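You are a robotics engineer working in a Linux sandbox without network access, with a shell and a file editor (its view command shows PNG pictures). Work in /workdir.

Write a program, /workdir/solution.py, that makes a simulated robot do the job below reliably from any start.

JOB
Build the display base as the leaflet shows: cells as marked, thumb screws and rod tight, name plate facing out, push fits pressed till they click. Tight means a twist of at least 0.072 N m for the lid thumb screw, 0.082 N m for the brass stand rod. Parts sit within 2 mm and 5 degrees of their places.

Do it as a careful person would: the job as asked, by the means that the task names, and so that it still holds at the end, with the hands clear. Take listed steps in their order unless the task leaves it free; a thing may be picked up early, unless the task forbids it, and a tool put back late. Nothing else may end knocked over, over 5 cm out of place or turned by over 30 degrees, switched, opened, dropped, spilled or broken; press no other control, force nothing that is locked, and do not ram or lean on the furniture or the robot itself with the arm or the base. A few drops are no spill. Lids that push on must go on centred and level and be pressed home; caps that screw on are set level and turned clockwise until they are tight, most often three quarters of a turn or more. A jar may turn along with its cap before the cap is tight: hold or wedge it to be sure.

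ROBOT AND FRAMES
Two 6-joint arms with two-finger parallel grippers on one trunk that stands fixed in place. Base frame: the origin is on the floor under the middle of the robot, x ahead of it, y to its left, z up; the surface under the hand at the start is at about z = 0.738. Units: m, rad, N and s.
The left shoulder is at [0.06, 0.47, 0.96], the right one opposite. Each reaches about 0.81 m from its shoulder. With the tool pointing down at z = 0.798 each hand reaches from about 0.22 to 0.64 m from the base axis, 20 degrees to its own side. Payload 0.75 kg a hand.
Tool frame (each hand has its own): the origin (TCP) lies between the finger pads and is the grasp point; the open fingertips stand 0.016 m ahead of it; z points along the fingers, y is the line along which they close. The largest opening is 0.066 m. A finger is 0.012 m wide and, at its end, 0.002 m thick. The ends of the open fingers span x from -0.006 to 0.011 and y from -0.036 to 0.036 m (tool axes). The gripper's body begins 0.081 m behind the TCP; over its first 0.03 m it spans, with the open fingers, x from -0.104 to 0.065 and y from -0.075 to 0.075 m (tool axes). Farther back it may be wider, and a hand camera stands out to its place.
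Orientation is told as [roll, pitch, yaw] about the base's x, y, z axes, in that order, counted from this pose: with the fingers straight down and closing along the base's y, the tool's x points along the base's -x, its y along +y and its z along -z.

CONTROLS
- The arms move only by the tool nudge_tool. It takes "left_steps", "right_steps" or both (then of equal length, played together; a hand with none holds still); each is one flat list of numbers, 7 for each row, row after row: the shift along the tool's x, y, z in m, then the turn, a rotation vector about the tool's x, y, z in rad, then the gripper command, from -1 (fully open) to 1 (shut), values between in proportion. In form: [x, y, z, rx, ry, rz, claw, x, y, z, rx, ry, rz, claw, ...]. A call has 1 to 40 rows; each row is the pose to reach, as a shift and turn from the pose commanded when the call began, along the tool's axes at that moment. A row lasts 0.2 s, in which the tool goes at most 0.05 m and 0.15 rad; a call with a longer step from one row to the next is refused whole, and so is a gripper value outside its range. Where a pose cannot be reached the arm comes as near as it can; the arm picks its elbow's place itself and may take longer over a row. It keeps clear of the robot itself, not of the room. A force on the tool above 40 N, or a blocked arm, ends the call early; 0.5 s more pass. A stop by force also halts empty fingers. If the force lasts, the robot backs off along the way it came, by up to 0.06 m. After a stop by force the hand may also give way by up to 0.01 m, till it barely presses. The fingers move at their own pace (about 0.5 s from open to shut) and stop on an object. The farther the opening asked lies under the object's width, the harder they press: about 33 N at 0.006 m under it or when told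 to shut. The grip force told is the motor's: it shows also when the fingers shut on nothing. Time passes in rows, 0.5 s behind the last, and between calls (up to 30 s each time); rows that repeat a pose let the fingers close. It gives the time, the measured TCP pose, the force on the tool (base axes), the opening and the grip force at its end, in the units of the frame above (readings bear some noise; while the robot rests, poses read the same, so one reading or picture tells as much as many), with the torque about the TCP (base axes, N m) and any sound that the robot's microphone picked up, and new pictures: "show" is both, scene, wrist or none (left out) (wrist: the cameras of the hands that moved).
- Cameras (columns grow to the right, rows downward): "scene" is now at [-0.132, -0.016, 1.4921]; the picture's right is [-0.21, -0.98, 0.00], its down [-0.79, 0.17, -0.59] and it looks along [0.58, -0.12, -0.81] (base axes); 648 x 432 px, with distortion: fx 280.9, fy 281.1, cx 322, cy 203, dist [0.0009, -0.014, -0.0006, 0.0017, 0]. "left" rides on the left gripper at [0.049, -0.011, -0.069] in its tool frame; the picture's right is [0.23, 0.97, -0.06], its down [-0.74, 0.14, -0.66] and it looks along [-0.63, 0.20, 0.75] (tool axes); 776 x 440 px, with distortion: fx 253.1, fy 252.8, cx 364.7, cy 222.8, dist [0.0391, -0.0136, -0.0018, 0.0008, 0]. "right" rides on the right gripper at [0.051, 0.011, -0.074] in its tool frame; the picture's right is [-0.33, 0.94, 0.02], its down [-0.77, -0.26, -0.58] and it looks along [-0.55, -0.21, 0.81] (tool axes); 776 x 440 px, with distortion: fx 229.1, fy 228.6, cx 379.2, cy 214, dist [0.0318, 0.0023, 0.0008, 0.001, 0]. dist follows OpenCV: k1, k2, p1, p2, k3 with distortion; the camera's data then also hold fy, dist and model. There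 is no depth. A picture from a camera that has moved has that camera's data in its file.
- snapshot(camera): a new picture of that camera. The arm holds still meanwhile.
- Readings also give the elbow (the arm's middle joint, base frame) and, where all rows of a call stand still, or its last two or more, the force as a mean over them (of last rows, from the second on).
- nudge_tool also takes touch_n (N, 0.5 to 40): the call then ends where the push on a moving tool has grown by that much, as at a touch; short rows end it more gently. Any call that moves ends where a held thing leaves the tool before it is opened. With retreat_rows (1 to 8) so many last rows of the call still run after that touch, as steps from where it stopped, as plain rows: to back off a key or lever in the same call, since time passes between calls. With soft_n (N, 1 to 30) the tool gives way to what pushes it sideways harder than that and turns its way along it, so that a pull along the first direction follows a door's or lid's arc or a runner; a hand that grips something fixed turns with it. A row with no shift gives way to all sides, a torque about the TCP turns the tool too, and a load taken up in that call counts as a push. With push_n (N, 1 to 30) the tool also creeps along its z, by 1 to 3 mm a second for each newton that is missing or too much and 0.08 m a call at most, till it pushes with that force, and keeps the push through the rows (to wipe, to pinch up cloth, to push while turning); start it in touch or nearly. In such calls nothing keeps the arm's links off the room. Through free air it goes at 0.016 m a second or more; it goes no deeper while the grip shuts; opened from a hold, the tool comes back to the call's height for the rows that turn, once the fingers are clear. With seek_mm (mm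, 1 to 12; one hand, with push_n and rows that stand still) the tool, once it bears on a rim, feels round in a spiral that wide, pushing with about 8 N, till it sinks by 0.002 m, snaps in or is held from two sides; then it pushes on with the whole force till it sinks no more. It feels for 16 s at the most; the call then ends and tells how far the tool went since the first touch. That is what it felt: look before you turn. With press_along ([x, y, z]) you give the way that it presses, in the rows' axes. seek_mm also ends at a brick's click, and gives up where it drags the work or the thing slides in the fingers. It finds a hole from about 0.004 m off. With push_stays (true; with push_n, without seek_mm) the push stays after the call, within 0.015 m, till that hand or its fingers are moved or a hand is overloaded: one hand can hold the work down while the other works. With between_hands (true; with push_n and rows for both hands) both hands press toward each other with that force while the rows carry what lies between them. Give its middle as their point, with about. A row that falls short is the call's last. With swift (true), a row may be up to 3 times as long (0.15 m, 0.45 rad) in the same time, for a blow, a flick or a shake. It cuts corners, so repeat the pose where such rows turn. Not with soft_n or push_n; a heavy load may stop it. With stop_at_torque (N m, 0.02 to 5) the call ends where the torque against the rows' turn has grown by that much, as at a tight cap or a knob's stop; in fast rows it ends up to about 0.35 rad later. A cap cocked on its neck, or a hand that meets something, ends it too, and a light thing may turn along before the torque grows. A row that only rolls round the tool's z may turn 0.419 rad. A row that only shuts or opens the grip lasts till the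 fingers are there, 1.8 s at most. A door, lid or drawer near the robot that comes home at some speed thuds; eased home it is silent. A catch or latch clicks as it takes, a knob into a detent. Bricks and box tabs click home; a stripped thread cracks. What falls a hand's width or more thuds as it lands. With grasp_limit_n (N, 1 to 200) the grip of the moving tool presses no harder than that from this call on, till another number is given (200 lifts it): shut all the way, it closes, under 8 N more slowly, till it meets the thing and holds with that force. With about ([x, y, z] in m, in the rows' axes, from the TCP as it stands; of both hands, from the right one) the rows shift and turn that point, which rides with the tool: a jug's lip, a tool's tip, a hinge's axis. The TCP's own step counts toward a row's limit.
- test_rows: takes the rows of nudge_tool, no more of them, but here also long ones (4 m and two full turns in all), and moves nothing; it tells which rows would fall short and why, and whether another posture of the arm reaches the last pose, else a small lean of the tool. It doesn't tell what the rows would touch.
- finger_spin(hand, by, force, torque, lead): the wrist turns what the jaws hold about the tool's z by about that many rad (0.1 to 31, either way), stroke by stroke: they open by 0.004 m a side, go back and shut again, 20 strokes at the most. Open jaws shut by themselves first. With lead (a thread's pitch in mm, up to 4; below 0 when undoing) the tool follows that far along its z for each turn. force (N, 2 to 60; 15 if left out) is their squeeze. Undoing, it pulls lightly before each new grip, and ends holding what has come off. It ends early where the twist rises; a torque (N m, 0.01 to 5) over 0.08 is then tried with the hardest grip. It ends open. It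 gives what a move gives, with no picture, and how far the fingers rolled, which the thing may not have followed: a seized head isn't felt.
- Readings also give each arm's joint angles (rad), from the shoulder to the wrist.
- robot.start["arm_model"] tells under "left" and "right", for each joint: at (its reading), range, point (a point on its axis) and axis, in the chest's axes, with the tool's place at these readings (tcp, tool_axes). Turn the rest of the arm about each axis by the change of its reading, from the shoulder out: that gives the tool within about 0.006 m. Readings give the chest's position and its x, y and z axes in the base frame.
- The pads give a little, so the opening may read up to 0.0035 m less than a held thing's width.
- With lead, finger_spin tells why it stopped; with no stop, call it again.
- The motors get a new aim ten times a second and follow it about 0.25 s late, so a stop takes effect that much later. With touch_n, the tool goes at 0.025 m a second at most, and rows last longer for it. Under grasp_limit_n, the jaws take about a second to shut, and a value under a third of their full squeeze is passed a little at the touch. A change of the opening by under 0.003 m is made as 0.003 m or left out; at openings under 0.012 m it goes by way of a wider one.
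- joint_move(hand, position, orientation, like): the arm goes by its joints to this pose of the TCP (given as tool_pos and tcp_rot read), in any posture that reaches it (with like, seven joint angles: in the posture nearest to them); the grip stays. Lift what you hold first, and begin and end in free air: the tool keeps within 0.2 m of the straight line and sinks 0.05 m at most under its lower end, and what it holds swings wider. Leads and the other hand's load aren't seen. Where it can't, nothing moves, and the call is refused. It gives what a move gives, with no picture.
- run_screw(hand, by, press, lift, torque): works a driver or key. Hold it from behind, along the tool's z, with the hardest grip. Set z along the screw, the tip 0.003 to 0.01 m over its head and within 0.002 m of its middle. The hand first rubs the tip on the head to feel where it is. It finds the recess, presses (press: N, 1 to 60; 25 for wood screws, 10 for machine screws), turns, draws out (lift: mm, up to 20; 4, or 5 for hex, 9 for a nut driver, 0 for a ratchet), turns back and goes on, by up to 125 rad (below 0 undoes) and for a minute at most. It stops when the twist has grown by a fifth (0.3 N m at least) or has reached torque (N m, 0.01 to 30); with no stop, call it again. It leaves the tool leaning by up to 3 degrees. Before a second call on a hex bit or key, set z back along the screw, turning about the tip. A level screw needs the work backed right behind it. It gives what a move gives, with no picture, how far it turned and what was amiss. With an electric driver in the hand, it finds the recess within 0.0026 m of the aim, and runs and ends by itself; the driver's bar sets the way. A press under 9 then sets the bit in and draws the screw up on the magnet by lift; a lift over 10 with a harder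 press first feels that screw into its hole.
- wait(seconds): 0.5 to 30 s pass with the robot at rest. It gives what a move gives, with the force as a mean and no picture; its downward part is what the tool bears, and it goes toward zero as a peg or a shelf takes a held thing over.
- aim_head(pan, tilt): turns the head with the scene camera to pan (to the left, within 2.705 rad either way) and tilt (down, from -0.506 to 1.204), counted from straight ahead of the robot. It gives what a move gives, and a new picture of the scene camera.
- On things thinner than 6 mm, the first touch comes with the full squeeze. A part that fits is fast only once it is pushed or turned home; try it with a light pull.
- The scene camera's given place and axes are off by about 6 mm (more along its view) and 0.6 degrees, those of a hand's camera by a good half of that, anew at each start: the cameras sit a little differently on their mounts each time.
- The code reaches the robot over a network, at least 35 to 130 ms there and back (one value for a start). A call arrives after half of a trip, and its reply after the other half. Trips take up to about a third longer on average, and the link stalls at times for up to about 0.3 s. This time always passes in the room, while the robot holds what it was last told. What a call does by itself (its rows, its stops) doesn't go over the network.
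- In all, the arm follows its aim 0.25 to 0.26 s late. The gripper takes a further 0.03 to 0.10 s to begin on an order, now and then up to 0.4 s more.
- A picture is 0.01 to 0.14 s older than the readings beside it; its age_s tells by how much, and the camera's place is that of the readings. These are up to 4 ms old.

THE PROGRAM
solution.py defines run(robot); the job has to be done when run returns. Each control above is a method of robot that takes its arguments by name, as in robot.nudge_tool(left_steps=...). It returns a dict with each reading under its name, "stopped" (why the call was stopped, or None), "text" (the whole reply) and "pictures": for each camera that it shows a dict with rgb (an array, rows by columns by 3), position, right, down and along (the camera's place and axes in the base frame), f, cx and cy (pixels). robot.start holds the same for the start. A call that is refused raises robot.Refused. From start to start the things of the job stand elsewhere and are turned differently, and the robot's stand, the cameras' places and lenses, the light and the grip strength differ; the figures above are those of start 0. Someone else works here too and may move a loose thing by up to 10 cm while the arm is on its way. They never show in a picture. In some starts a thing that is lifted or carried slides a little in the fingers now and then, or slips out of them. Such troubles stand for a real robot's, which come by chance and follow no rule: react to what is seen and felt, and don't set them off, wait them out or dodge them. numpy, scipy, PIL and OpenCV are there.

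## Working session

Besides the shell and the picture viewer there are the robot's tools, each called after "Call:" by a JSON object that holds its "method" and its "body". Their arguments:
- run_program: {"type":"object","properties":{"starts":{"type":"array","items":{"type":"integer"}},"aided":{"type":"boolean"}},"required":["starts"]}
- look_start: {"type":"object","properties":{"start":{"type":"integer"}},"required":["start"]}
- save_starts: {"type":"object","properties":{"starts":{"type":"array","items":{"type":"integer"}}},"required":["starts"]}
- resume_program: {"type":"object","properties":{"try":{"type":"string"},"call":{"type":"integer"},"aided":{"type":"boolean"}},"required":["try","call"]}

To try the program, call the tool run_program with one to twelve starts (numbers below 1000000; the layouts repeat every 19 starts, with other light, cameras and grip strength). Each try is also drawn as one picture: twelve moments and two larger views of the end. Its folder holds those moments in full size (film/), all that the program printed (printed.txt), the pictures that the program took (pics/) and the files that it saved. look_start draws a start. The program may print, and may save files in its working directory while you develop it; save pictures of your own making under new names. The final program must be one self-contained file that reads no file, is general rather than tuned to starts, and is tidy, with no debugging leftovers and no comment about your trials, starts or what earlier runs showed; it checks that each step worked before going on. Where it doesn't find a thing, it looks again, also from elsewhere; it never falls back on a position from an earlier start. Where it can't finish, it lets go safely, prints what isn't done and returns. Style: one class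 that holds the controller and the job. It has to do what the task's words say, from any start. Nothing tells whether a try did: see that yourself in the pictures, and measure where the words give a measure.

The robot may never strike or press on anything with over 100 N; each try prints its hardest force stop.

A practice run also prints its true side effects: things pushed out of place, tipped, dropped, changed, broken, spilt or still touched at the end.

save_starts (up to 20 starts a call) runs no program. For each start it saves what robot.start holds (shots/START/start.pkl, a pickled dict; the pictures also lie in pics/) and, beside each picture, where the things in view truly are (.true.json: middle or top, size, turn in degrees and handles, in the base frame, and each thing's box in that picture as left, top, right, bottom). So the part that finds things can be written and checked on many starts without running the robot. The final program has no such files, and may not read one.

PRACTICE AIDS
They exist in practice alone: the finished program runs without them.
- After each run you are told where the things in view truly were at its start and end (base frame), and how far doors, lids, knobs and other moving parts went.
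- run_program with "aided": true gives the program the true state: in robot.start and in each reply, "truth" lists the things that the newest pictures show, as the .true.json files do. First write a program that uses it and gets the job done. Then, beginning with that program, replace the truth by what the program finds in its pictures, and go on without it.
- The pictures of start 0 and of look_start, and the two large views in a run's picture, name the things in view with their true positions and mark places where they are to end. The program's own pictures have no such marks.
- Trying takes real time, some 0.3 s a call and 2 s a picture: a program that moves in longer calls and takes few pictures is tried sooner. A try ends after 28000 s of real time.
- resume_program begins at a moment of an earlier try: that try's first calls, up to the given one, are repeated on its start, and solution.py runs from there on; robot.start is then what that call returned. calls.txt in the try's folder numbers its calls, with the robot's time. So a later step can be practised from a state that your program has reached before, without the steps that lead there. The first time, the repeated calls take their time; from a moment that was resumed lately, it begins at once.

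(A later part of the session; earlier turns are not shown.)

```bash
cd /workdir && cat src/c_models.py src/d_vision.py
```

```text
# ---------------------------------------------------------------- the kit, in mm before its scale
# The kit's frame: origin under the box's middle, x to the right, y away from the robot, z up.

BAYS = (-28, 0, 28)
TABLE_LEVEL = -9
RACK_HOLES = ((150, -106.3), (150, -58.1))
ROD_STAND = (-345.1, 48.8)


def finger_shapes(side):
    """One finger in the tool's axes, with the inner edge of its tip at y = 0."""
    cuts = [(15.2, -0.9, 8.5, 0, 2), (-40.8, -22.3, 21.2, 5.6, 22), (-54, -27, 30, 7, 27), (-86, -21, 25, 10, 27)]
    shapes = []
    for front, back in zip(cuts, cuts[1:]):
        shape = block("finger", (0, 1), (0, 1), (0, 1), sharp=not shapes)
        shape.corners = np.array([(cut[1 + i], side * cut[3 + j], cut[0])
                                  for i in (0, 1) for j in (0, 1) for cut in (back, front)], float)
        shapes.append(shape)
    return shapes


FINGERS = {side: solid(finger_shapes(side), 1) for side in (-1, 1)}
HAND_BODY = solid([block("finger", (-24, 24), (-75, 75), (-100, -73)), block("finger", (38, 70), (-40, 40), (-100, -64)),
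                   block("finger", (-104, 45), (-30, 30), (-140, -92)), block("finger", (-35, 35), (-35, 35), (-230, -100))], 1)
TIP = np.array([3.8, 0, 16.2]) * MM


def fingers_at(T, width):
    return [(model, T @ pose(p=(0, side * width / 2, 0))) for side, model in FINGERS.items()]


def hand_at(T, width):
    """All of a hand that can touch; the pads stand a millimetre beyond the fingers that are seen."""
    return fingers_at(T @ pose(p=MM * UP), width) + [(HAND_BODY, T)]


def slotted(stuff, x, y, length, width, zs):
    """A block with a slot for the name plate."""
    return [block("black", span(x, 63), span(y, 3.8), paint(zs[1])),
            *(block(stuff, span(x, length), (y + k * 1.9, y + k * width / 2), zs) for k in (-1, 1)),
            *(block(stuff, (x + k * 31.5, x + k * length / 2), span(y, 3.8), zs) for k in (-1, 1))]


def box_shapes():
    shapes = [block("pine", (-95, 95), (-60, 60), (0, 8), sharp=False),
              block("brass", (-7, 7), (-7, 7), (8, 29)), drum("black", 0, 0, 3, paint(29)),
              block("holder", (-71, -13), (-42, 42), (8, 12))]
    for k in (-1, 1):
        shapes += [block("pine", (-95, 95), (55 * k, 60 * k), (0, 34)),
                   block("pine", (90 * k, 95 * k), (-55, 55), (0, 34)),
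                   block("pine", (74 * k, 90 * k), (-8, 8), (8, 29)), drum("black", 82 * k, 0, 2.45, paint(29)),
                   block("pine", (80 * k, 90 * k), (45, 55), (8, 29)),
                   block("pine", (80 * k, 90 * k), (-55, -45), (8, 29)),
                   drum("white", 41 - 19 * k, 32 * k, 3, (8, 14)),
                   drum("grey", 41 + 19 * k, 32 * k, 4.5, (8, 14)),
                   drum("grey", 41 + 19 * k, 32 * k, 2, (14, 20), sharp=False)]
    for y in BAYS:
        shapes += [block("unknown", (-16.2, -13.2), span(y, 12), (12, 20.7)),
                   block("unknown", (-70.8, -67.8), span(y, 12), (12, 20.7)),
                   block("holder", (-45, -39), span(y - 8.7, 2.4), (12, 17), sharp=False),
                   block("holder", (-45, -39), span(y + 8.7, 2.4), (12, 17), sharp=False)]
    return shapes


def mat_shapes():
    shapes = [block("mat", (-400, 400), (-170, 130), (TABLE_LEVEL, 0)),
              block("table", (-600, 600), (-220, 400), (-60, TABLE_LEVEL), sharp=False),
              block("beech", (138, 162), (-120.3, -44.1), (0, 14)),
              *slotted("beech", 245, -120, 72, 12, (0, 8.3)),
              block("beech", span(ROD_STAND[0], 30), span(ROD_STAND[1], 30), (0, 26.7))]
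    shapes += [drum("black", x, y, 2.65, paint(14)) for x, y in RACK_HOLES]
    shapes += [block("beech", (-210, -181.3), span(y + k * 7.2, 3.8), (0, 2.4)) for y in (-23.3, -69.2, -115) for k in (-1, 1)]
    shapes += [block("beech", (-320.4, -280.6), span(y, 6), (0, 8)) for y in (-102, -48.3)]
    return shapes


PART_SHAPES = {
    "cell": [drum("blue", 0, 0, 7, (-24.7, 9.8)), drum("copper", 0, 0, 7, (9.8, 23.8)),
             drum("steel", 0, 0, 2.5, (23.8, 25), sharp=False)],
    "board": [block("green", (-26, 26), (-38, 38), (0, 2)),
              drum("unknown", -19, -32, 2.3, paint(2)), drum("unknown", 19, 32, 2.1, paint(2)),
              block("steel", (-3.9, 13.9), (-24.9, -7.1), (2, 12)), drum("steel", 5, -16, 2.6, (12, 32)),
              block("black", (-15, 9), (12, 24), (2, 3.3)), block("brass", (-10, 4), (17, 19), (3.3, 8.9)),
              block("black", (14, 22), (-2, 8), (2, 3.4)), drum("black", -17, -10, 2.9, (2, 8.6))],
    "flasher": [block("red", (-13, 13), (-7, 7), (0, 9.9)), block("black", (-6, 6), (-3, 3), (9.9, 10.6))],
    "lid": [block("walnut", (-89.6, 89.6), (-54.6, 54.6), (0, 5)),
            drum("brass", 0, 0, 12.9, (5, 17.9)), drum("black", 0, 0, 3.1, paint(17.9)),
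            drum("black", -52, 32, 3.6, (5, 13)), drum("black", 52, 32, 3.6, (5, 13)),
            drum("unknown", -82, 0, 2.5, paint(5)), drum("unknown", 82, 0, 2.5, paint(5)),
            drum("unknown", 46, -16, 4, paint(5)),
            *slotted("walnut", -37, -40, 70, 10, (5, 13))],
    "screw": [drum("brass", 0, 0, 2.3, (0, 12)), drum("brass", 0, 0, 4.6, (12, 16.2)), drum("brass", 0, 0, 7.9, (16.2, 24))],
    "lamp": [drum("chrome", 0, 0, 9, (0, 17), sharp=False), drum("steel", 0, 0, 9, paint(17)),
             drum("white", 0, 0, 6.6, (17, 18), sharp=False), drum("white", 0, 0, 4.5, (18, 20), sharp=False)],
    "cap": [drum("black", 0, 0, 10, (0, 14)), drum("grey", 0, 0, 7.1, (14, 15.2))],
    "plate": [block("brass", (-31, 31), (-1.5, 1.5), (0, 24))],
    "rod": [drum("brass", 0, 0, 2.5, (0, 24.6)), drum("brass", 0, 0, 5.9, (24.6, 124.5)),
            drum("brass", 0, 0, 3.6, (124.5, 133.6))],
    "mount": [drum("grey", 0, 0, 10.3, (0, 16)), drum("grey", 0, 0, 16, (16, 19)), drum("brass", 0, 0, 2.9, (19, 26.5))],
}
COUNTS = {**dict.fromkeys(PART_SHAPES, 1), "cell": 3, "screw": 2, "lamp": 2}
# By which colours a loose part is first noticed, and at which heights they show.
MAIN_COLOURS = {"lid": (["walnut"], (5, 12)), "board": (["green"], (3, 11)), "mount": (["grey"], (12, 19)),
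                "rod": (["brass"], (6, 50, 80)), "cell": (["blue", "copper"], (7, 14)), "flasher": (["red"], (6, 13)),
                "cap": (["black", "grey"], (5, 13)), "lamp": (["white"], (10, 17, 22)), "screw": (["brass"], (8, 15)),
                "plate": (["brass"], (3, 10, 18))}
# In how many turns about its z axis a part looks and fits the same.
ROUND = 24
SYMMETRY = {**dict.fromkeys(PART_SHAPES, ROUND), "board": 1, "flasher": 2, "lid": 1, "plate": 1}
# Where a part is gripped: the point, the closing directions about z (degrees), its width, how far the tips pass it.
GRIPS = {
    "cell": [((0, 0, z), (0,), 14, (4.5, 3)) for z in (-11, 11, 0)],
    "board": [((5, -16, 7), (0, 90, 180, 270), 17.8, (3.5, 2, 0.5))],
    "flasher": [((0, 0, 5), (0,), 14, (3.5, 2, 0.5)), ((0, 0, 5), (90,), 26, (3.5, 2, 0.5))],
    "lid": [((0, 0, 11.5), range(0, 360, 15), 25.8, (5, 3, 1.5))],
    "screw": [((0, 0, 20), (0,), 15.8, (5, 3.5))],
    "lamp": [((0, 0, 10), (0,), 18, (6, 3.5))],
    "cap": [((0, 0, 8), (0,), 20, (5, 3))],
    "plate": [((x, 0, 18), (0, 180), 3, (6.5, 4)) for x in (0, -14, 14)],
    "rod": [((0, 0, 110), (0,), 11.8, (9, 3.5))],
    "mount": [((0, 0, 17.5), (0,), 32, (6, 3.5))],
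}
# The leaflet's steps: the part, what it goes on, its place there and how far above that it first touches.
STEPS = [*(("cell", "box", pose(ry(math.pi / 2), (-42, y, 19)), 9) for y in BAYS),
         ("board", "box", pose(p=(41, 0, 14)), 6),
         ("flasher", "board", pose(p=(-3, 18, 3.3)), 6),
         ("lid", "box", pose(p=(0, 0, 29)), 17),
         *(("screw", "box", pose(p=(x, 0, 22)), 12) for x in (82, -82)),
         *(("lamp", "lid", pose(p=(x, 32, 5)), 8) for x in (-52, 52)),
         ("cap", "board", pose(p=(5, -16, 22)), 10),
         ("plate", "lid", pose(p=(-37, -40, 5)), 8),
         ("rod", "lid", pose(p=(0, 0, -6.7)), 25),
         ("mount", "rod", pose(p=(0, 0, 124.5)), 9)]
# The turns that lay a part on the faces on which it can rest, the usual one first.
UPRIGHT, ON_SIDE, ON_HEAD = np.eye(3), ry(math.pi / 2), ry(math.pi)
FACES = {"cell": [ON_SIDE], "board": [UPRIGHT], "lid": [UPRIGHT], "rod": [UPRIGHT, ON_SIDE],
         "flasher": [UPRIGHT, rx(math.pi / 2), ON_HEAD], "plate": [UPRIGHT, rx(math.pi / 2)],
         "screw": [ON_SIDE, ON_HEAD], "lamp": [UPRIGHT, ON_SIDE], "cap": [UPRIGHT, ON_SIDE, ON_HEAD],
         "mount": [UPRIGHT, ry(70 * DEG), ry(150 * DEG)]}


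def rest_poses(kind, model, face, turns):
    """The poses of a part that rests on one face on the level 0, with its middle over the origin."""
    upright = abs(face[2, 2]) > 0.99
    T = pose(face, -face @ model.middle)
    T = shifted(T, -apply(T, model.frame)[:, 2].min() * UP)
    return [pose(rz(2 * math.pi * k / turns)) @ T for k in range(max(turns // SYMMETRY[kind], 1) if upright else turns)]


# ---------------------------------------------------------------- fitting models to pictures

def make_view(picture):
    """A picture freed of its distortion, with its lens, the camera's pose and the things that cover part of it."""
    K = np.array([[picture["f"], 0, picture["cx"]], [0, picture.get("fy", picture["f"]), picture["cy"]], [0, 0, 1]])
    rgb = np.asarray(picture["rgb"], np.float32)
    rows, columns = rgb.shape[:2]
    u, v = cv2.initUndistortRectifyMap(K, np.array(picture.get("dist", np.zeros(5)), float), None, K,
                                       (columns, rows), cv2.CV_32FC1)
    valid = (u > 2) & (u < columns - 3) & (v > 2) & (v < rows - 3)
    valid[[0, 1, -2, -1]] = valid[:, [0, 1, -2, -1]] = False
    axes = Rotation.from_matrix(np.c_[picture["right"], picture["down"], picture["along"]]).as_matrix()
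    rgb = cv2.GaussianBlur(cv2.remap(rgb, u, v, cv2.INTER_LINEAR, borderMode=cv2.BORDER_REPLICATE), (0, 0), 0.6)
    return Record(rgb=rgb, log=np.log(rgb + 12), valid=valid, f=np.diag(K)[:2], centre=K[:2, 2],
                  pose=pose(axes, picture["position"]), cover=[])


def project(view, points):
    seen = apply(inv(view.pose), points)
    return seen[..., :2] / np.maximum(seen[..., 2:], 1e-4) * view.f + view.centre


def rays_through(view, pixels):
    flat = (np.asarray(pixels, float) - view.centre) / view.f
    return unit(np.concatenate([flat, np.ones_like(flat[..., :1])], -1)) @ view.pose[:3, :3].T


def at_pixels(image, pixels):
    rows, columns = image.shape[:2]
    index = (np.clip(pixels[..., 1] + 0.5, 0, rows - 1).astype(np.int32) * columns
             + np.clip(pixels[..., 0] + 0.5, 0, columns - 1).astype(np.int32))
    return image.reshape(rows * columns, *image.shape[2:]).take(index, axis=0)


def between_pixels(image, pixels):
    return cv2.remap(image, pixels.astype(np.float32), None, cv2.INTER_LINEAR, borderMode=cv2.BORDER_REPLICATE)


def subset(record, chosen):
    return Record(**{name: value[chosen] for name, value in vars(record).items()})


def visible_edges(view, things, others=(), spacing=5.0):
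    """Points on those edges of the things that the camera should see, with the change of colour across each."""
    eye, pixel = view.pose[:3, 3], 1 / view.f[0]
    parts = []
    for number, (model, T) in enumerate(things):
        points, tangents, shapes = outline(model, apply(inv(T), eye), spacing * pixel)
        parts.append((apply(T, points), tangents @ T[:3, :3].T, shapes, np.full(len(shapes), number)))
    e = Record(**dict(zip(("point", "tangent", "shape", "thing"), map(np.concatenate, zip(*parts)))))
    e.pixel = project(view, e.point)
    e = subset(e, at_pixels(view.valid, e.pixel))
    ray, far = unit(e.point - eye), norm(e.point - eye)
    side = unit(np.cross(e.tangent, ray))
    along = unit(project(view, e.point + 1e-5 * e.tangent) - e.pixel)
    e.normal = along[:, ::-1] * (1, -1)
    gain = ((project(view, e.point + side * (far * pixel)[:, None]) - e.pixel) * e.normal).sum(1)
    offsets = np.array([-1.8, -0.25, 0.25, 1.8])[:, None, None] * side * (pixel / (gain + 1e-9))[:, None]
    hits = cast([*things, *others, *view.cover], eye, unit(ray + offsets).reshape(-1, 3))
    depth, stuff, face, thing, shape = (a.reshape(4, -1) for a in hits)
    slack = 0.3 * MM + 1.5 * far * pixel
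    own = (thing == e.thing) & ((abs(depth - far) < slack) | (shape == e.shape))
    free = depth > far - np.array([8, 1, 1, 8])[:, None] * slack
    differs = (stuff[1] != stuff[2]) | (face[1] != face[2]) | (abs(depth[1] - depth[2]) > 3 * MM + 2 * slack)
    shown = own[1:3].any(0) & free[1:3].any(0) & (free | own).all(0) & differs
    e.alone = (stuff[0] == stuff[1]) & (stuff[2] == stuff[3]) & (face[0] == face[1]) & (face[2] == face[3])
    e.stuff = stuff[1:3].T
    change = TINTS[stuff[2]] - TINTS[stuff[1]]
    mirrors = (VARIETY[stuff, 0] >= 0.5) | ((stuff == STUFF["brass"]) & (face == 5))
    known = ~mirrors[1:3].any(0) & (norm(change) > 0.75)
    e.change = unit(change) * known[:, None]
    masked = (stuff[1] == stuff[2]) & (stuff[0] != stuff[3])
    thin = (stuff[1] != stuff[2]) & (stuff[0] == stuff[3])
    return subset(e, shown & ~masked & ~thin)


def edge_strength(difference, change):
    """How much (0 to 1) steps in log colour look like the edges expected; change is zero where any step will do."""
    signed = np.einsum("...k,...k->...", difference, change)
    square = np.where(change.any(-1), np.maximum(signed, 0) ** 2 * 0.25,
                      np.einsum("...k,...k->...", difference, difference))
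    return square / (square + np.float32(0.012))


def pixel_flow(view, points, pivot):
    """How the pixels of points move with a shift and a turn about pivot: n by 2 by 6."""
    seen = apply(inv(view.pose), points)
    axes = view.pose[:3, :3].T
    shift = (axes[:2] - (seen[:, :2] / seen[:, 2:])[..., None] * axes[2]) * (view.f / seen[:, 2:])[..., None]
    return np.concatenate([shift, np.cross((points - pivot)[:, None], shift)], -1)


def rough_step(seen):
    """Searches the whole range of doubt for the best overlay; the flows are pixels for each standard deviation."""
    random = np.random.default_rng(0)
    chosen = [random.permutation(len(flow))[:200 // len(seen)] for _, _, flow in seen]
    seen = [(view, subset(edges, some), flow[some]) for (view, edges, flow), some in zip(seen, chosen)]
    across = np.concatenate([np.einsum("nk,nkp->np", e.normal, flow) for _, e, flow in seen])
    power, axes = np.linalg.eigh(across.T @ across / len(across))
    pixels = np.sqrt(np.maximum(power, 1e-9))
    guesses = random.normal(size=(1200, len(power))) * 1.2
    guesses[0] = 0
    for width, keep in ((max(3.0, pixels.max() / 2.5), 40), (max(2.5, pixels.max() / 4), 25), (2.0, 12), (1.5, 1)):
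        score = -0.003 * (guesses ** 2).sum(1)
        for view, e, flow in seen:
            spots = (e.pixel + (guesses @ flow.reshape(-1, len(power)).T).reshape(len(guesses), -1, 2)).astype(np.float32)
            arm = (width * e.normal).astype(np.float32)
            steps = (at_pixels(view.log, spots + arm) - at_pixels(view.log, spots - arm)) * np.float32(width ** -0.7)
            score += edge_strength(steps, e.change.astype(np.float32)).sum(1) / len(across)
        best = guesses[np.argsort(-score)[:keep]]
        jitter = (random.normal(size=(500, len(power))) * np.minimum(0.5 * width / pixels, 0.7)) @ axes.T
        guesses = np.r_[best, best[random.integers(keep, size=500)] + jitter * random.uniform(0.2, 1, (500, 1))]
    return best[0]


def edge_candidates(view, edges, reach):
    """The three best edges within reach (pixels) across each edge point: their offsets and strengths."""
    ticks = np.arange(-reach - 2, reach + 3)
    line = edges.pixel[:, None] + ticks[:, None] * edges.normal[:, None]
    along = (edges.normal[:, ::-1] * (1, -1))[:, None]
    profile = sum(between_pixels(view.rgb, line + k * along) for k in (-1.3, 0, 1.3)) / 3 + 12
    slope = norm(profile[:, 2:] - profile[:, :-2])
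    strength = edge_strength(np.log(profile[:, 3:-1] / profile[:, 1:-3]), edges.change[:, None])
    before, here, after = slope[:, :-2], slope[:, 1:-1], slope[:, 2:]
    strength *= (here >= before) & (here > after) & (here > 4)
    offset = ticks[2:-2] + np.clip(0.5 * (after - before) / np.maximum(2 * here - before - after, 1e-6), -0.5, 0.5)
    best = np.argsort(-strength, axis=1)[:, :3]
    return np.take_along_axis(offset, best, 1), np.take_along_axis(strength, best, 1)


def fit(views, things, others, pivot, doubt, spacing=4.0, search=True):
    """Finds the common move of the things that lays their edges on those of the pictures.

    The columns of doubt are the moves (shift, turn about pivot) of one standard deviation each; the search
    over their whole range uses the first five views. Gives the move as a pose, the share of edges met, their
    number and the covariance left.
    """
    size = doubt.shape[1]
    state, weight = np.zeros(size), np.eye(size)
    result = Record(move=np.eye(4), share=0.0, count=0, covariance=doubt @ doubt.T, surprise=0.0)
    for reach, blurs in ((0, ()), (6, (3.0, 2.2, 1.6, 1.2)), (3, (1.2, 0.9, 0.7, 0.7)))[0 if search else 1:]:
        placed = [(model, result.move @ T) for model, T in things]
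        seen = [(view, visible_edges(view, placed, others, spacing)) for view in (views if reach else views[:5])]
        seen = [(view, edges, pixel_flow(view, edges.point, apply(result.move, pivot)) @ doubt)
                for view, edges in seen if len(edges.pixel) >= 6]
        if not seen:
            result.share = 0.0
            return result
        if not reach:
            state = rough_step(seen)
        else:
            rows = [(np.einsum("nk,nkp->np", edges.normal, flow), edges.alone, *edge_candidates(view, edges, reach))
                    for view, edges, flow in seen]
            across, alone, offsets, strengths = map(np.concatenate, zip(*rows))
            offsets += (across @ state)[:, None]
            for blur in blurs:
                misses = offsets - (across @ state)[:, None]
                belief = strengths * np.exp(-0.5 * (misses / blur) ** 2)
                belief *= (np.where(alone, 1, 0.3) / (belief.sum(1) + 0.25) / (1.5 * blur) ** 2)[:, None]
                weight = (across.T * belief.sum(1)) @ across + np.eye(size)
                state = state + np.linalg.solve(weight, across.T @ (belief * misses).sum(1) - state)
            met = ((abs(offsets - (across @ state)[:, None]) < 1.2) * np.minimum(2.5 * strengths, 1)).max(1)
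            result.share, result.count = met.mean(), len(met)
        result.move = stepped(pose(p=pivot), doubt @ state) @ pose(p=-pivot)
    result.covariance, result.surprise = doubt @ np.linalg.inv(weight) @ doubt.T, float(norm(state))
    return result


def spread(shift, angle, axes=np.eye(3)):
    """Doubt of so many mm along and degrees about the given axes."""
    doubt = np.zeros((6, 6))
    doubt[:3, :3], doubt[3:, 3:] = axes[:3, :3] * np.multiply(shift, MM), axes[:3, :3] * np.multiply(angle, DEG)
    return doubt
```

```bash
cd /workdir && cat src/e_find.py src/m_motion.py
```

```text
# ---------------------------------------------------------------- finding things

def plan_view(view, xs, ys, z, pitch):
    """The picture as a map of the level z: the places of its cells, their pixels and their colours."""
    x, y = np.meshgrid(np.arange(*xs, pitch), np.arange(*ys, pitch))
    places = np.stack([x, y, np.full_like(x, z)], -1)
    pixels = project(view, places)
    return places, pixels, between_pixels(view.rgb, pixels)


def moved_view(view, T):
    return Record(**{**vars(view), "pose": T @ view.pose})


def find_kit(view):
    """Finds the bright oblong mat with the box from the head: the kit's pose, its scale and the share of edges met."""
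    level, scale, pitch = 0.747, 0.96, 4 * MM
    size = np.array([800, 300]) * scale * MM / pitch
    guesses = []
    for yaw in np.arange(-130, -49, 2) * DEG:
        places, _, rgb = plan_view(moved_view(view, pose(rz(-yaw))), (-0.9, 0.9), (0, 0.9), level, pitch)
        red = np.log(rgb[..., 0] + 12)
        inner, edge, outer = (cv2.boxFilter(red, -1, tuple((size + ring).astype(int) | 1), normalize=False)
                              for ring in (-14, 0, 14))
        score = (edge - inner) / (size.prod() - (size - 14).prod()) - (outer - edge) / ((size + 14).prod() - size.prod())
        guesses.append((score.max(), yaw, places.reshape(-1, 3)[score.argmax()]))
    _, yaw, middle = max(guesses, key=lambda guess: guess[0])
    kit = pose(rz(yaw)) @ pose(p=middle + (0, 20 * MM, 0))
    models = solid(box_shapes(), scale), solid(mat_shapes(), scale)
    eye = view.pose[:3, 3]
    for rough in (1, 0.4):
        doubt = np.c_[spread((10, 6, 0), (0.4, 0.4, 1.5), kit), np.r_[0.025 * (kit[:3, 3] - eye), 0, 0, 0]]
        result = fit([view], [(model, kit) for model in models], [], kit[:3, 3], rough * doubt, 3)
        kit = result.move @ kit
    stretch = (eye[2] - level) / (eye[2] - kit[2, 3])
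    return pose(rz(math.atan2(kit[1, 0], kit[0, 0])), eye + stretch * (kit[:3, 3] - eye)), scale * stretch, result.share


def find_leaflet(view):
    """The leaflet that leans back behind the mat, as a list of obstacles."""
    places, _, rgb = plan_view(view, (-0.4, 0.36), (-0.1, 0.42), TABLE_LEVEL * MM, 4 * MM)
    red = rgb[..., 0]
    bright = (red > 0.7 * np.median(red[places[..., 1] < 0.1])) & (places[..., 1] > 0.145)
    bright = ndimage.binary_opening(ndimage.binary_closing(bright, np.ones((1, 25))), np.ones((2, 15)))
    if not bright.any():
        return []
    low, high = places[bright].min(0), places[bright].max(0)
    board = solid([block("white", (low[0] / MM - 20, high[0] / MM + 20), (0, 60), (0, 330))], 1)
    return [(board, pose(rx(-33 * DEG), (0, low[1], low[2])))]


def ground(things, places):
    """The height of the things' top under each place."""
    sky = np.array([0, 0, 8.0])
    rays = unit(places.reshape(-1, 3) - sky)
    depth = cast(things, sky, rays)[0]
    return np.maximum(sky[2] + depth * rays[:, 2], TABLE_LEVEL * MM).reshape(places.shape[:-1])


def expect(view, things):
    """Notes in a view which stuff each pixel would show with only these things there, and how it would look."""
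    rows, columns = view.valid.shape
    view.grid = np.stack(np.meshgrid(np.arange(0.0, columns, 2), np.arange(0.0, rows, 2)), -1)
    hits = cast([*things, *view.cover], view.pose[:3, 3], rays_through(view, view.grid.reshape(-1, 2)))
    view.depth, view.stuff = (a.reshape(view.grid.shape[:2]) for a in hits[:2])
    view.depth[ndimage.binary_dilation(view.stuff == STUFF["finger"], iterations=5) | ~view.valid[::2, ::2]] = 0
    view.tints = TINTS.astype(np.float32)
    for name, affected in (("mat", slice(None)), ("table", STUFF["table"])):
        sample = view.log[::2, ::2][(view.stuff == STUFF[name]) & (view.depth > 0) & (view.depth < 0.45)]
        if len(sample) > 200:
            view.tints[affected] += np.median(sample, 0) - view.tints[STUFF[name]]


def expect_too(view, model, T):
    """Adds one more thing to what a view is expected to show."""
    frame = project(view, apply(T, model.frame))
    near = ((view.grid >= frame.min(0)) & (view.grid <= frame.max(0))).all(-1)
    depth, stuff = cast([(model, T)], view.pose[:3, 3], rays_through(view, view.grid[near]))[:2]
    view.stuff[near] = np.where(depth < view.depth[near], stuff, view.stuff[near])
    view.depth[near] = np.minimum(depth, view.depth[near])


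def likeness(view, colours, stuff):
    """The log likelihood that log colours belong to a stuff."""
    red, green, blue = np.moveaxis(np.maximum(colours, colours[..., 1:2] - 1.1) - view.tints[stuff], -1, 0)
    odd = (np.stack([green, red - green, blue - green], -1) / VARIETY[stuff]) ** 2
    return -4 * np.log1p(odd.sum(-1) / 5) - np.log(VARIETY[stuff]).sum(-1)


def evidence(view, pixels, stuffs):
    """How much (-1 to 1) pixels speak for the likeliest of some stuffs rather than for what is expected there."""
    colours = at_pixels(view.log, pixels)
    best = np.max([likeness(view, colours, stuff) for stuff in stuffs], 0)
    rival = np.maximum(likeness(view, colours, at_pixels(view.stuff, pixels / 2)), 0)
    return np.tanh((best - rival) / 3)


def in_sight(view, points, pixels):
    return at_pixels(view.depth, pixels / 2) > norm(points - view.pose[:3, 3]) - 4 * MM


def colour_match(views, model, T):
    """How much (-1 to 1) the pictures' colours speak for a part at the pose T."""
    marks = [np.zeros(3)]
    for view in views:
        frame = project(view, apply(T, model.frame))
        pixels = np.stack(np.meshgrid(*np.linspace(frame.min(0), frame.max(0), 26).T), -1).reshape(-1, 2)
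        depth, stuff = cast([(model, T)], view.pose[:3, 3], rays_through(view, pixels))[:2]
        shown = (depth < at_pixels(view.depth, pixels / 2) + 2 * MM) & (stuff != STUFF["unknown"])
        marks.append(evidence(view, pixels[shown], [stuff[shown]]))
    return np.concatenate(marks).mean()


def coloured_spots(views, kind, model, things):
    """The places just above the known things at which all pictures show a part's main colour."""
    pitch, size = 3 * MM, np.sort(model.high - model.low)
    x, y = np.meshgrid(np.arange(-0.53, 0.53, pitch), np.arange(-0.23, 0.26, pitch))
    floor = np.stack([x, y, np.minimum(ground(things, np.stack([x, y, 0 * x], -1)), 0.04)], -1)
    floor[..., 2] = ndimage.grey_opening(floor[..., 2], 13)
    points = floor + np.array(MAIN_COLOURS[kind][1])[:, None, None, None] * MM * UP
    total, count = np.zeros((2, *points.shape[:-1]), np.float32)
    for view in views:
        close = norm(floor[..., :2] - view.pose[:2, 3]) < 1.3 * view.pose[2, 3]
        pixels = project(view, points[:, close])
        seen = in_sight(view, points[:, close], pixels)
        total[:, close] += seen * at_pixels(view.marks, pixels / 2)
        count[:, close] += seen
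    sure = np.maximum(total / (count + 0.4), 0).max(0)
    too_wide = ndimage.uniform_filter(sure, int((2 * size[1] + 0.02) / pitch)) > 0.45
    sure *= ~ndimage.maximum_filter(too_wide, int((2 * size[1] + 0.05) / pitch))
    blobs = ndimage.gaussian_filter(sure, 0.22 * size[1] / pitch) - ndimage.gaussian_filter(sure, size[1] / pitch)
    peaks = (blobs == ndimage.maximum_filter(blobs, 9)) & (blobs > 0.02)
    return floor[peaks][np.argsort(-blobs[peaks])[:10]]


def rough_pose(views, poses, model, body, spot, slack):
    """The pose near a spot in which points of a part cover the most pixels of their colour; slack lets it rise and lean."""
    random = np.random.default_rng(int(10 * slack))
    extent = norm(np.ptp(apply(poses[0], model.frame), axis=0)[:2])
    sizes = np.array([0.17 * extent, 0.17 * extent, 5 * MM * slack, 5 * DEG * slack, 5 * DEG * slack, 15 * DEG])
    poses = np.array(poses) @ pose(p=model.middle)
    guesses = np.c_[random.normal(size=(1200, 6)), random.integers(len(poses), size=1200)]
    for jitter, keep in ((0.6, 25), (0.35, 12), (0.2, 8), (0.1, 5), (0, 1)):
        T = poses[guesses[:, 6].astype(int)]
        T[:, :3, :3] = Rotation.from_rotvec(guesses[:, 3:6] * sizes[3:]).as_matrix() @ T[:, :3, :3]
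        T[:, :3, 3] += spot + guesses[:, :3] * sizes[:3]
        points = (body - model.middle) @ T[:, :3, :3].transpose(0, 2, 1) + T[:, None, :3, 3]
        score = sum(at_pixels(view.marks, project(view, points) / 2).mean(1) for view in views) / len(views)
        best = np.argsort(0.004 * (guesses[:, 2:5] ** 2).sum(1) - score)[:keep]
        guesses = np.r_[guesses[best], guesses[random.choice(best, 300)] + random.normal(size=(300, 7)) * np.r_[[jitter] * 6, 0]]
    return T[best[0]] @ pose(p=-model.middle), score[best[0]]


def part_at(views, kind, model, things, spot):
    """The best pose for a part near a spot, scored by its edges, its colours and whether it rests on something."""
    body = np.concatenate([wire_frame(shape) for shape in PART_SHAPES[kind] if shape.stuff in MAIN_COLOURS[kind][0]])
    body = (body.mean(0) + (body - body.mean(0)) * np.random.default_rng(0).uniform(0.7, 1, (len(body), 1))) * model.unit
    body = np.random.default_rng(0).permutation(body)[:70]
    best = Record(score=0.0, pose=None)
    for slack, (number, face) in itertools.product((0.2, 1.0, 0.7), enumerate(FACES[kind])):
        guess, hint = rough_pose(views, rest_poses(kind, model, face, 24), model, body, spot, slack)
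        middle = apply(guess, model.middle)
        doubt = spread((2.5, 2.5, 3.5 * slack), (6 * slack, 6 * slack, 5))
        for yaw in () if hint < -0.2 else (0,) if SYMMETRY[kind] > 1 and abs(face[2, 2]) > 0.99 else (0, math.pi):
            T = pose(turn(yaw * guess[:3, :3] @ face[2]), middle) @ pose(p=-middle) @ guess
            for rough in (1, 0.4):
                result = fit(views, [(model, T)], things, middle, rough * doubt, 2.5)
                T = result.move @ T
                if result.share < 0.35:
                    break
            else:
                gap = 0 if kind == "rod" else gap_between([(model, T)], things, 0.01)
                match = colour_match(views, model, T)
                score = result.share + 0.5 * min(match, 0.55) - 0.1 * bool(number) - 0.06 * max(abs(gap) / MM - 1.2, 0)
                if score > best.score + 0.02:
                    best = Record(score=score, pose=T, info=(hint, number, result.share, match, gap / MM))
        if best.score > 1.08 or (slack == 1 and number == len(FACES[kind]) - 1 and best.score < 0.3):
            break
    return best


def find_parts(views, kind, model, things, wanted):
    """Up to so many loose parts of one kind among the things that the views expect, the surest first."""
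    for view in views:
        view.marks = evidence(view, view.grid, [STUFF[name] for name in MAIN_COLOURS[kind][0]]) * (view.depth > 0)
        if kind == "plate":
            view.marks = (view.marks + 2 * ndimage.maximum_filter(view.marks, 3)) / 3
    chosen = []
    for spot in coloured_spots(views, kind, model, things):
        above = spot + MAIN_COLOURS[kind][1][-1] * MM * UP
        near = sorted((view for view in views if in_sight(view, above, project(view, above))),
                      key=lambda view: norm(view.pose[:3, 3] - spot))[:7]
        find = near and part_at(near, kind, model, things, spot)
        if find and find.score:
            rivals = [other for other in chosen if gap_between([(model, find.pose)], [(model, other.pose)], MM) < -1.2 * MM
                      or norm(apply(find.pose, model.middle) - apply(other.pose, model.middle)) < 0.01]
            if all(find.score > other.score for other in rivals):
                chosen = [other for other in chosen if not any(other is rival for rival in rivals)] + [find]
        if sum(find.score > 1 for find in chosen) >= wanted:
            break
    return sorted(chosen, key=lambda find: -find.score)


SURVEY_SPOTS = ((60, -20), (20, 100), (30, -120), (190, -110), (330, -110), (420, -20), (320, 80), (170, 90), (80, 0))


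# ---------------------------------------------------------------- the controller

DROOP = np.array([0, 0.00236, 0.0026, 0.015, 0.015, 0])
FRICTION = np.array([0.003, 0.0135, 0.0055, 0.0035, 0.003, 0.003])
OPENING = 0.066
STIFFNESS = np.array([130.0, 265, 227, 78, 44, 10])
PARK = {"left": (0.24, 0.55, 1.03), "right": (0.24, -0.62, 1.03)}
# What is learnt of an arm: its base (shift, turn), joint zeros, sag, camera mount (shift, turn) and the kit's scale.
ERROR_SIZES = np.r_[[12 * MM] * 3, 0.1 * DEG, 0.1 * DEG, 0.8 * DEG, np.array([1.5, 0.7, 0.7, 3, 2, 3]) * DEG,
                    0, 0.0005, 0.0015, 0.005, 0.005, 0, [5 * MM] * 3, [0.5 * DEG] * 3, 0.015]


class Setback(Exception):
    """A step did not work out."""


class Builder:
    """The controller and the job. All poses are in the frame of the kit unless they are named as read."""

    def __init__(self, robot):
        self.robot = robot
        self.arms = {hand: Record(hand=hand, claw=-1.0, load=None, errors=np.zeros(len(ERROR_SIZES)),
                                  sizes=ERROR_SIZES.copy(), sightings=[], doubt=np.diag(ERROR_SIZES),
                                  lead=np.c_[np.zeros(6), FRICTION], parked=False,
                                  lead_doubt=np.eye(2) * (0.4 * FRICTION[:, None, None]) ** 2) for hand in HANDS}
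        self.parts, self.furniture, self.heard = [], [], ""
        self.take(robot.start)

    # ------------------------------------------------------------ readings

    def take(self, reply):
        for arm in self.arms.values():
            arm.read = read_pose(reply, arm.hand)
            arm.q = joints_for(arm.hand, arm.read)
            arm.width = reply[arm.hand + "_width"]
            arm.force = np.array(reply[arm.hand + "_wrist_force"])
        self.heard += " ".join(line for line in reply.get("text", "").lower().splitlines() if "sound" in line)
        return reply

    def base(self, errors):
        """The robot's base frame, as seen from the kit."""
        return stepped(np.eye(4), errors[:6]) @ inv(self.kit)

    def tool(self, arm, q=None, errors=None):
        """Where the tool truly is when the joints read q."""
        q, errors = arm.q if q is None else q, arm.errors if errors is None else errors
        return self.base(errors) @ forward(arm.hand, q + errors[6:12] + errors[12:18] * weight_torques(q))

    def joints(self, arm, T):
        """The readings at which the tool truly is at T, or None where it can't get."""
        q = joints_for(arm.hand, inv(self.base(arm.errors)) @ T)
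        if q is None:
            return None
        q = q - arm.errors[6:12]
        q = q - arm.errors[12:18] * weight_torques(q)
        q[5] = wrap(q[5])
        return q if (q > JOINT_LOW).all() and (q < JOINT_HIGH).all() else None

    def mount(self, arm, errors=None):
        """The hand camera's pose in the tool's frame."""
        return stepped(arm.mount, (arm.errors if errors is None else errors)[18:24])

    # ------------------------------------------------------------ moving

    def jump(self, arm, T):
        """Moves in free air to a pose as read; afterwards the commanded pose is known."""
        orientation = Rotation.from_matrix(T[:3, :3] @ POINTING_DOWN).as_euler("xyz")
        self.take(self.robot.joint_move(hand=arm.hand, position=T[:3, 3].tolist(), orientation=orientation.tolist()))
        arm.aim = joints_for(arm.hand, T)

    def send(self, arm, aims, **options):
        """Commands joint angles one after the other, in as many rows and calls as it takes."""
        rows = [arm.aim]
        for aim in aims:
            step = step_between(forward(arm.hand, rows[-1]), forward(arm.hand, aim))
            count = int(max(norm(step[:3]) / 0.045, norm(step[3:]) / 0.14)) + 1
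            rows += list(np.linspace(rows[-1], aim, count + 1)[1:])
        for first in range(1, len(rows), 40):
            back = inv(forward(arm.hand, arm.aim))
            steps = [np.r_[step_between(np.eye(4), back @ forward(arm.hand, row)), arm.claw] for row in rows[first:first + 40]]
            reply = self.take(self.robot.nudge_tool(**{arm.hand + "_steps": np.ravel(steps).tolist()}, **options))
            arm.aim = rows[first:first + 40][-1]
            if reply["stopped"]:
                arm.aim = self.resting_aim(arm, arm.q)
                return reply["stopped"]
        return None

    def resting_aim(self, arm, q):
        """The command that holds the joints at q without leaning on their friction."""
        return q - DROOP * weight_torques(q) + arm.lead[:, 0]

    def follow(self, arm, path, learn=True, **options):
        """Leads the joints along a path, each command running ahead by the friction of the joints that are to move."""
        start, aims = arm.q, []
        for before, q in zip([start, *path], path):
            moving = (abs(path[-1] - start) > 0.0003) | (abs(q - before) > 0.0003)
            way = np.sign(q - before) * moving
            aims.append(self.resting_aim(arm, q) + way * arm.lead[:, 1])
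        stopped = self.send(arm, aims + aims[-1:], **options)
        if stopped:
            raise Setback(f"the {arm.hand} arm was stopped: {stopped}")
        if learn:
            steady = (np.sign(np.diff([start, *path], axis=0)[-6:]) == way).all(0)
            self.learn_friction(arm, start, way * steady)

    def learn_friction(self, arm, start, way):
        """Updates each joint's lead (middle and half width of its dead band) from where it came to rest."""
        arm.lead_doubt += np.diag([1, 0.1]) * (0.0002 ** 2 + 0.0012 ** 2 * min(norm(arm.q - start), 1))
        for j in np.flatnonzero(way):
            surprise = arm.aim[j] - self.resting_aim(arm, arm.q)[j] - way[j] * arm.lead[j, 1]
            row = np.array([1, way[j]])
            variance = row @ arm.lead_doubt[j] @ row + 0.002 ** 2
            gain = arm.lead_doubt[j] @ row / variance
            arm.lead[j] += gain * np.clip(surprise, -0.008, 0.008)
            arm.lead_doubt[j] -= np.outer(gain, gain) * variance
        arm.lead = np.clip(arm.lead, np.c_[np.full(6, -0.015), 0.1 * FRICTION], np.c_[np.full(6, 0.015), 2.2 * FRICTION])

    def eased(self, arm, corners, speed=0.04):
        """Rows along a line of joint angles, starting and ending gently; speed is in m a row."""
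        corners = np.array(corners)
        lengths = [max(norm(step[:3]), 0.3 * norm(step[3:]), 1e-6)
                   for step in (arm_frames(arm.hand, (a + b) / 2)[1] @ (b - a) for a, b in zip(corners, corners[1:]))]
        marks = np.r_[0, np.cumsum(lengths)]
        left, rows = 0.0, []
        while left < marks[-1]:
            rows.append([np.interp(marks[-1] - left, marks, joint) for joint in corners.T])
            left += min(speed, 0.0015 + 0.7 * left, 0.004 + 0.5 * (marks[-1] - left))
        return list(np.array(rows[::-1]))

    def line(self, arm, A, B):
        """Joint angles along the straight way from one pose of the tool to another, or None."""
        step = step_between(A, B)
        count = int(max(norm(step[:3]) / 0.01, norm(step[3:]) / 0.1)) + 1
        path = [self.joints(arm, stepped(A, step * k / count)) for k in range(1, count + 1)]
        if any(q is None for q in path) or abs(np.diff(path, axis=0)).max(initial=0) > 1:
            return None
        return path

    def slide(self, arm, T, speed=0.02, **options):
        """Moves the tool straight to a pose nearby."""
        path = self.line(arm, self.tool(arm), T)
        if path is None or abs(path[0] - arm.q).max() > 1:
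            raise Setback(f"the {arm.hand} arm can't reach that far")
        self.follow(arm, self.eased(arm, [arm.q, *path], speed), **options)

    def settle(self, arm, T, point, tolerance=0.25 * MM, tries=5):
        """Moves the tool straight to a pose and corrects it until a point of the tool is where it should be."""
        for _ in range(tries):
            now = self.tool(arm)
            miss = (apply(T, point) - apply(now, point)) * (1, 1, 0.5)
            if norm(miss) < tolerance and norm(step_between(now, T)[3:]) < 20 * tolerance:
                return
            self.slide(arm, T)

    # ------------------------------------------------------------ keeping clear

    def scenery(self, *without):
        """All that stands on the table, as (model, pose) pairs."""
        held = [arm.load for arm in self.arms.values()]
        return [(thing.model, thing.pose) for thing in (self.mat, self.box, *self.parts)
                if not any(thing is other for other in (*without, *held))]

    def clearance(self, arm, T, limit):
        """How near the hand and its load come to anything, with the tool at T."""
        movers = hand_at(T, arm.width)
        if arm.load:
            movers.append((arm.load.model, T @ arm.load.in_hand))
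        return gap_between(movers, self.scenery() + self.furniture, limit)

    def raised(self, arm, T, height):
        """Joint angles along a way from T up to a height, drawn in toward the shoulder where the arm is too short."""
        rise = max(height - T[2, 3], 0)
        inward = unit((apply(self.base(arm.errors), SHOULDER[arm.hand]) - T[:3, 3]) * (1, 1, 0))
        for pull in (0, 0.2, 0.5, -0.4):
            path = self.line(arm, T, shifted(T, rise * (UP + pull * inward))) if rise else []
            if path is not None:
                return path
        return None

    def travel(self, arm, T):
        """Takes the tool to a pose in free air, over whatever stands between."""
        goal, here = self.joints(arm, T), self.tool(arm)
        if goal is None:
            raise Setback(f"the {arm.hand} arm can't reach that far")
        enough = min(self.clearance(arm, end, 0.025) for end in (here, T)) - 2 * MM
        routes = []
        for height in (0, 0.09, 0.13, 0.17, 0.22, 0.27, 0.33):
            up, down = self.raised(arm, here, height), self.raised(arm, T, height)
            if up is None or down is None:
                continue
            up, down = [arm.q, *up], [*down[::-1], goal]
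            across = np.linspace(up[-1], down[0], int(abs((up[-1] - down[0]) * (3, 3, 3, 1.5, 1.5, 0.7)).max() / 0.1) + 3)
            gap = min(self.clearance(arm, self.tool(arm, q), 0.025) for q in [*up[::2], *across, *down[::2]])
            routes.append((gap, [*up, *across[1:-1], *down]))
            if gap >= enough:
                break
        gap, route = max(routes, key=lambda route: route[0])
        if gap < min(enough, 6 * MM):
            raise Setback(f"the {arm.hand} arm finds no free way")
        arm.parked = False
        self.follow(arm, self.eased(arm, route))

    def park(self, arm):
        if not arm.parked:
            self.travel(arm, inv(self.kit) @ pose(POINTING_DOWN, PARK[arm.hand]))
            arm.parked = True

    def call_up(self, arm):
        """Gives the table to one arm."""
        for other in self.arms.values():
            if other is not arm:
                self.park(other)
        return arm
```

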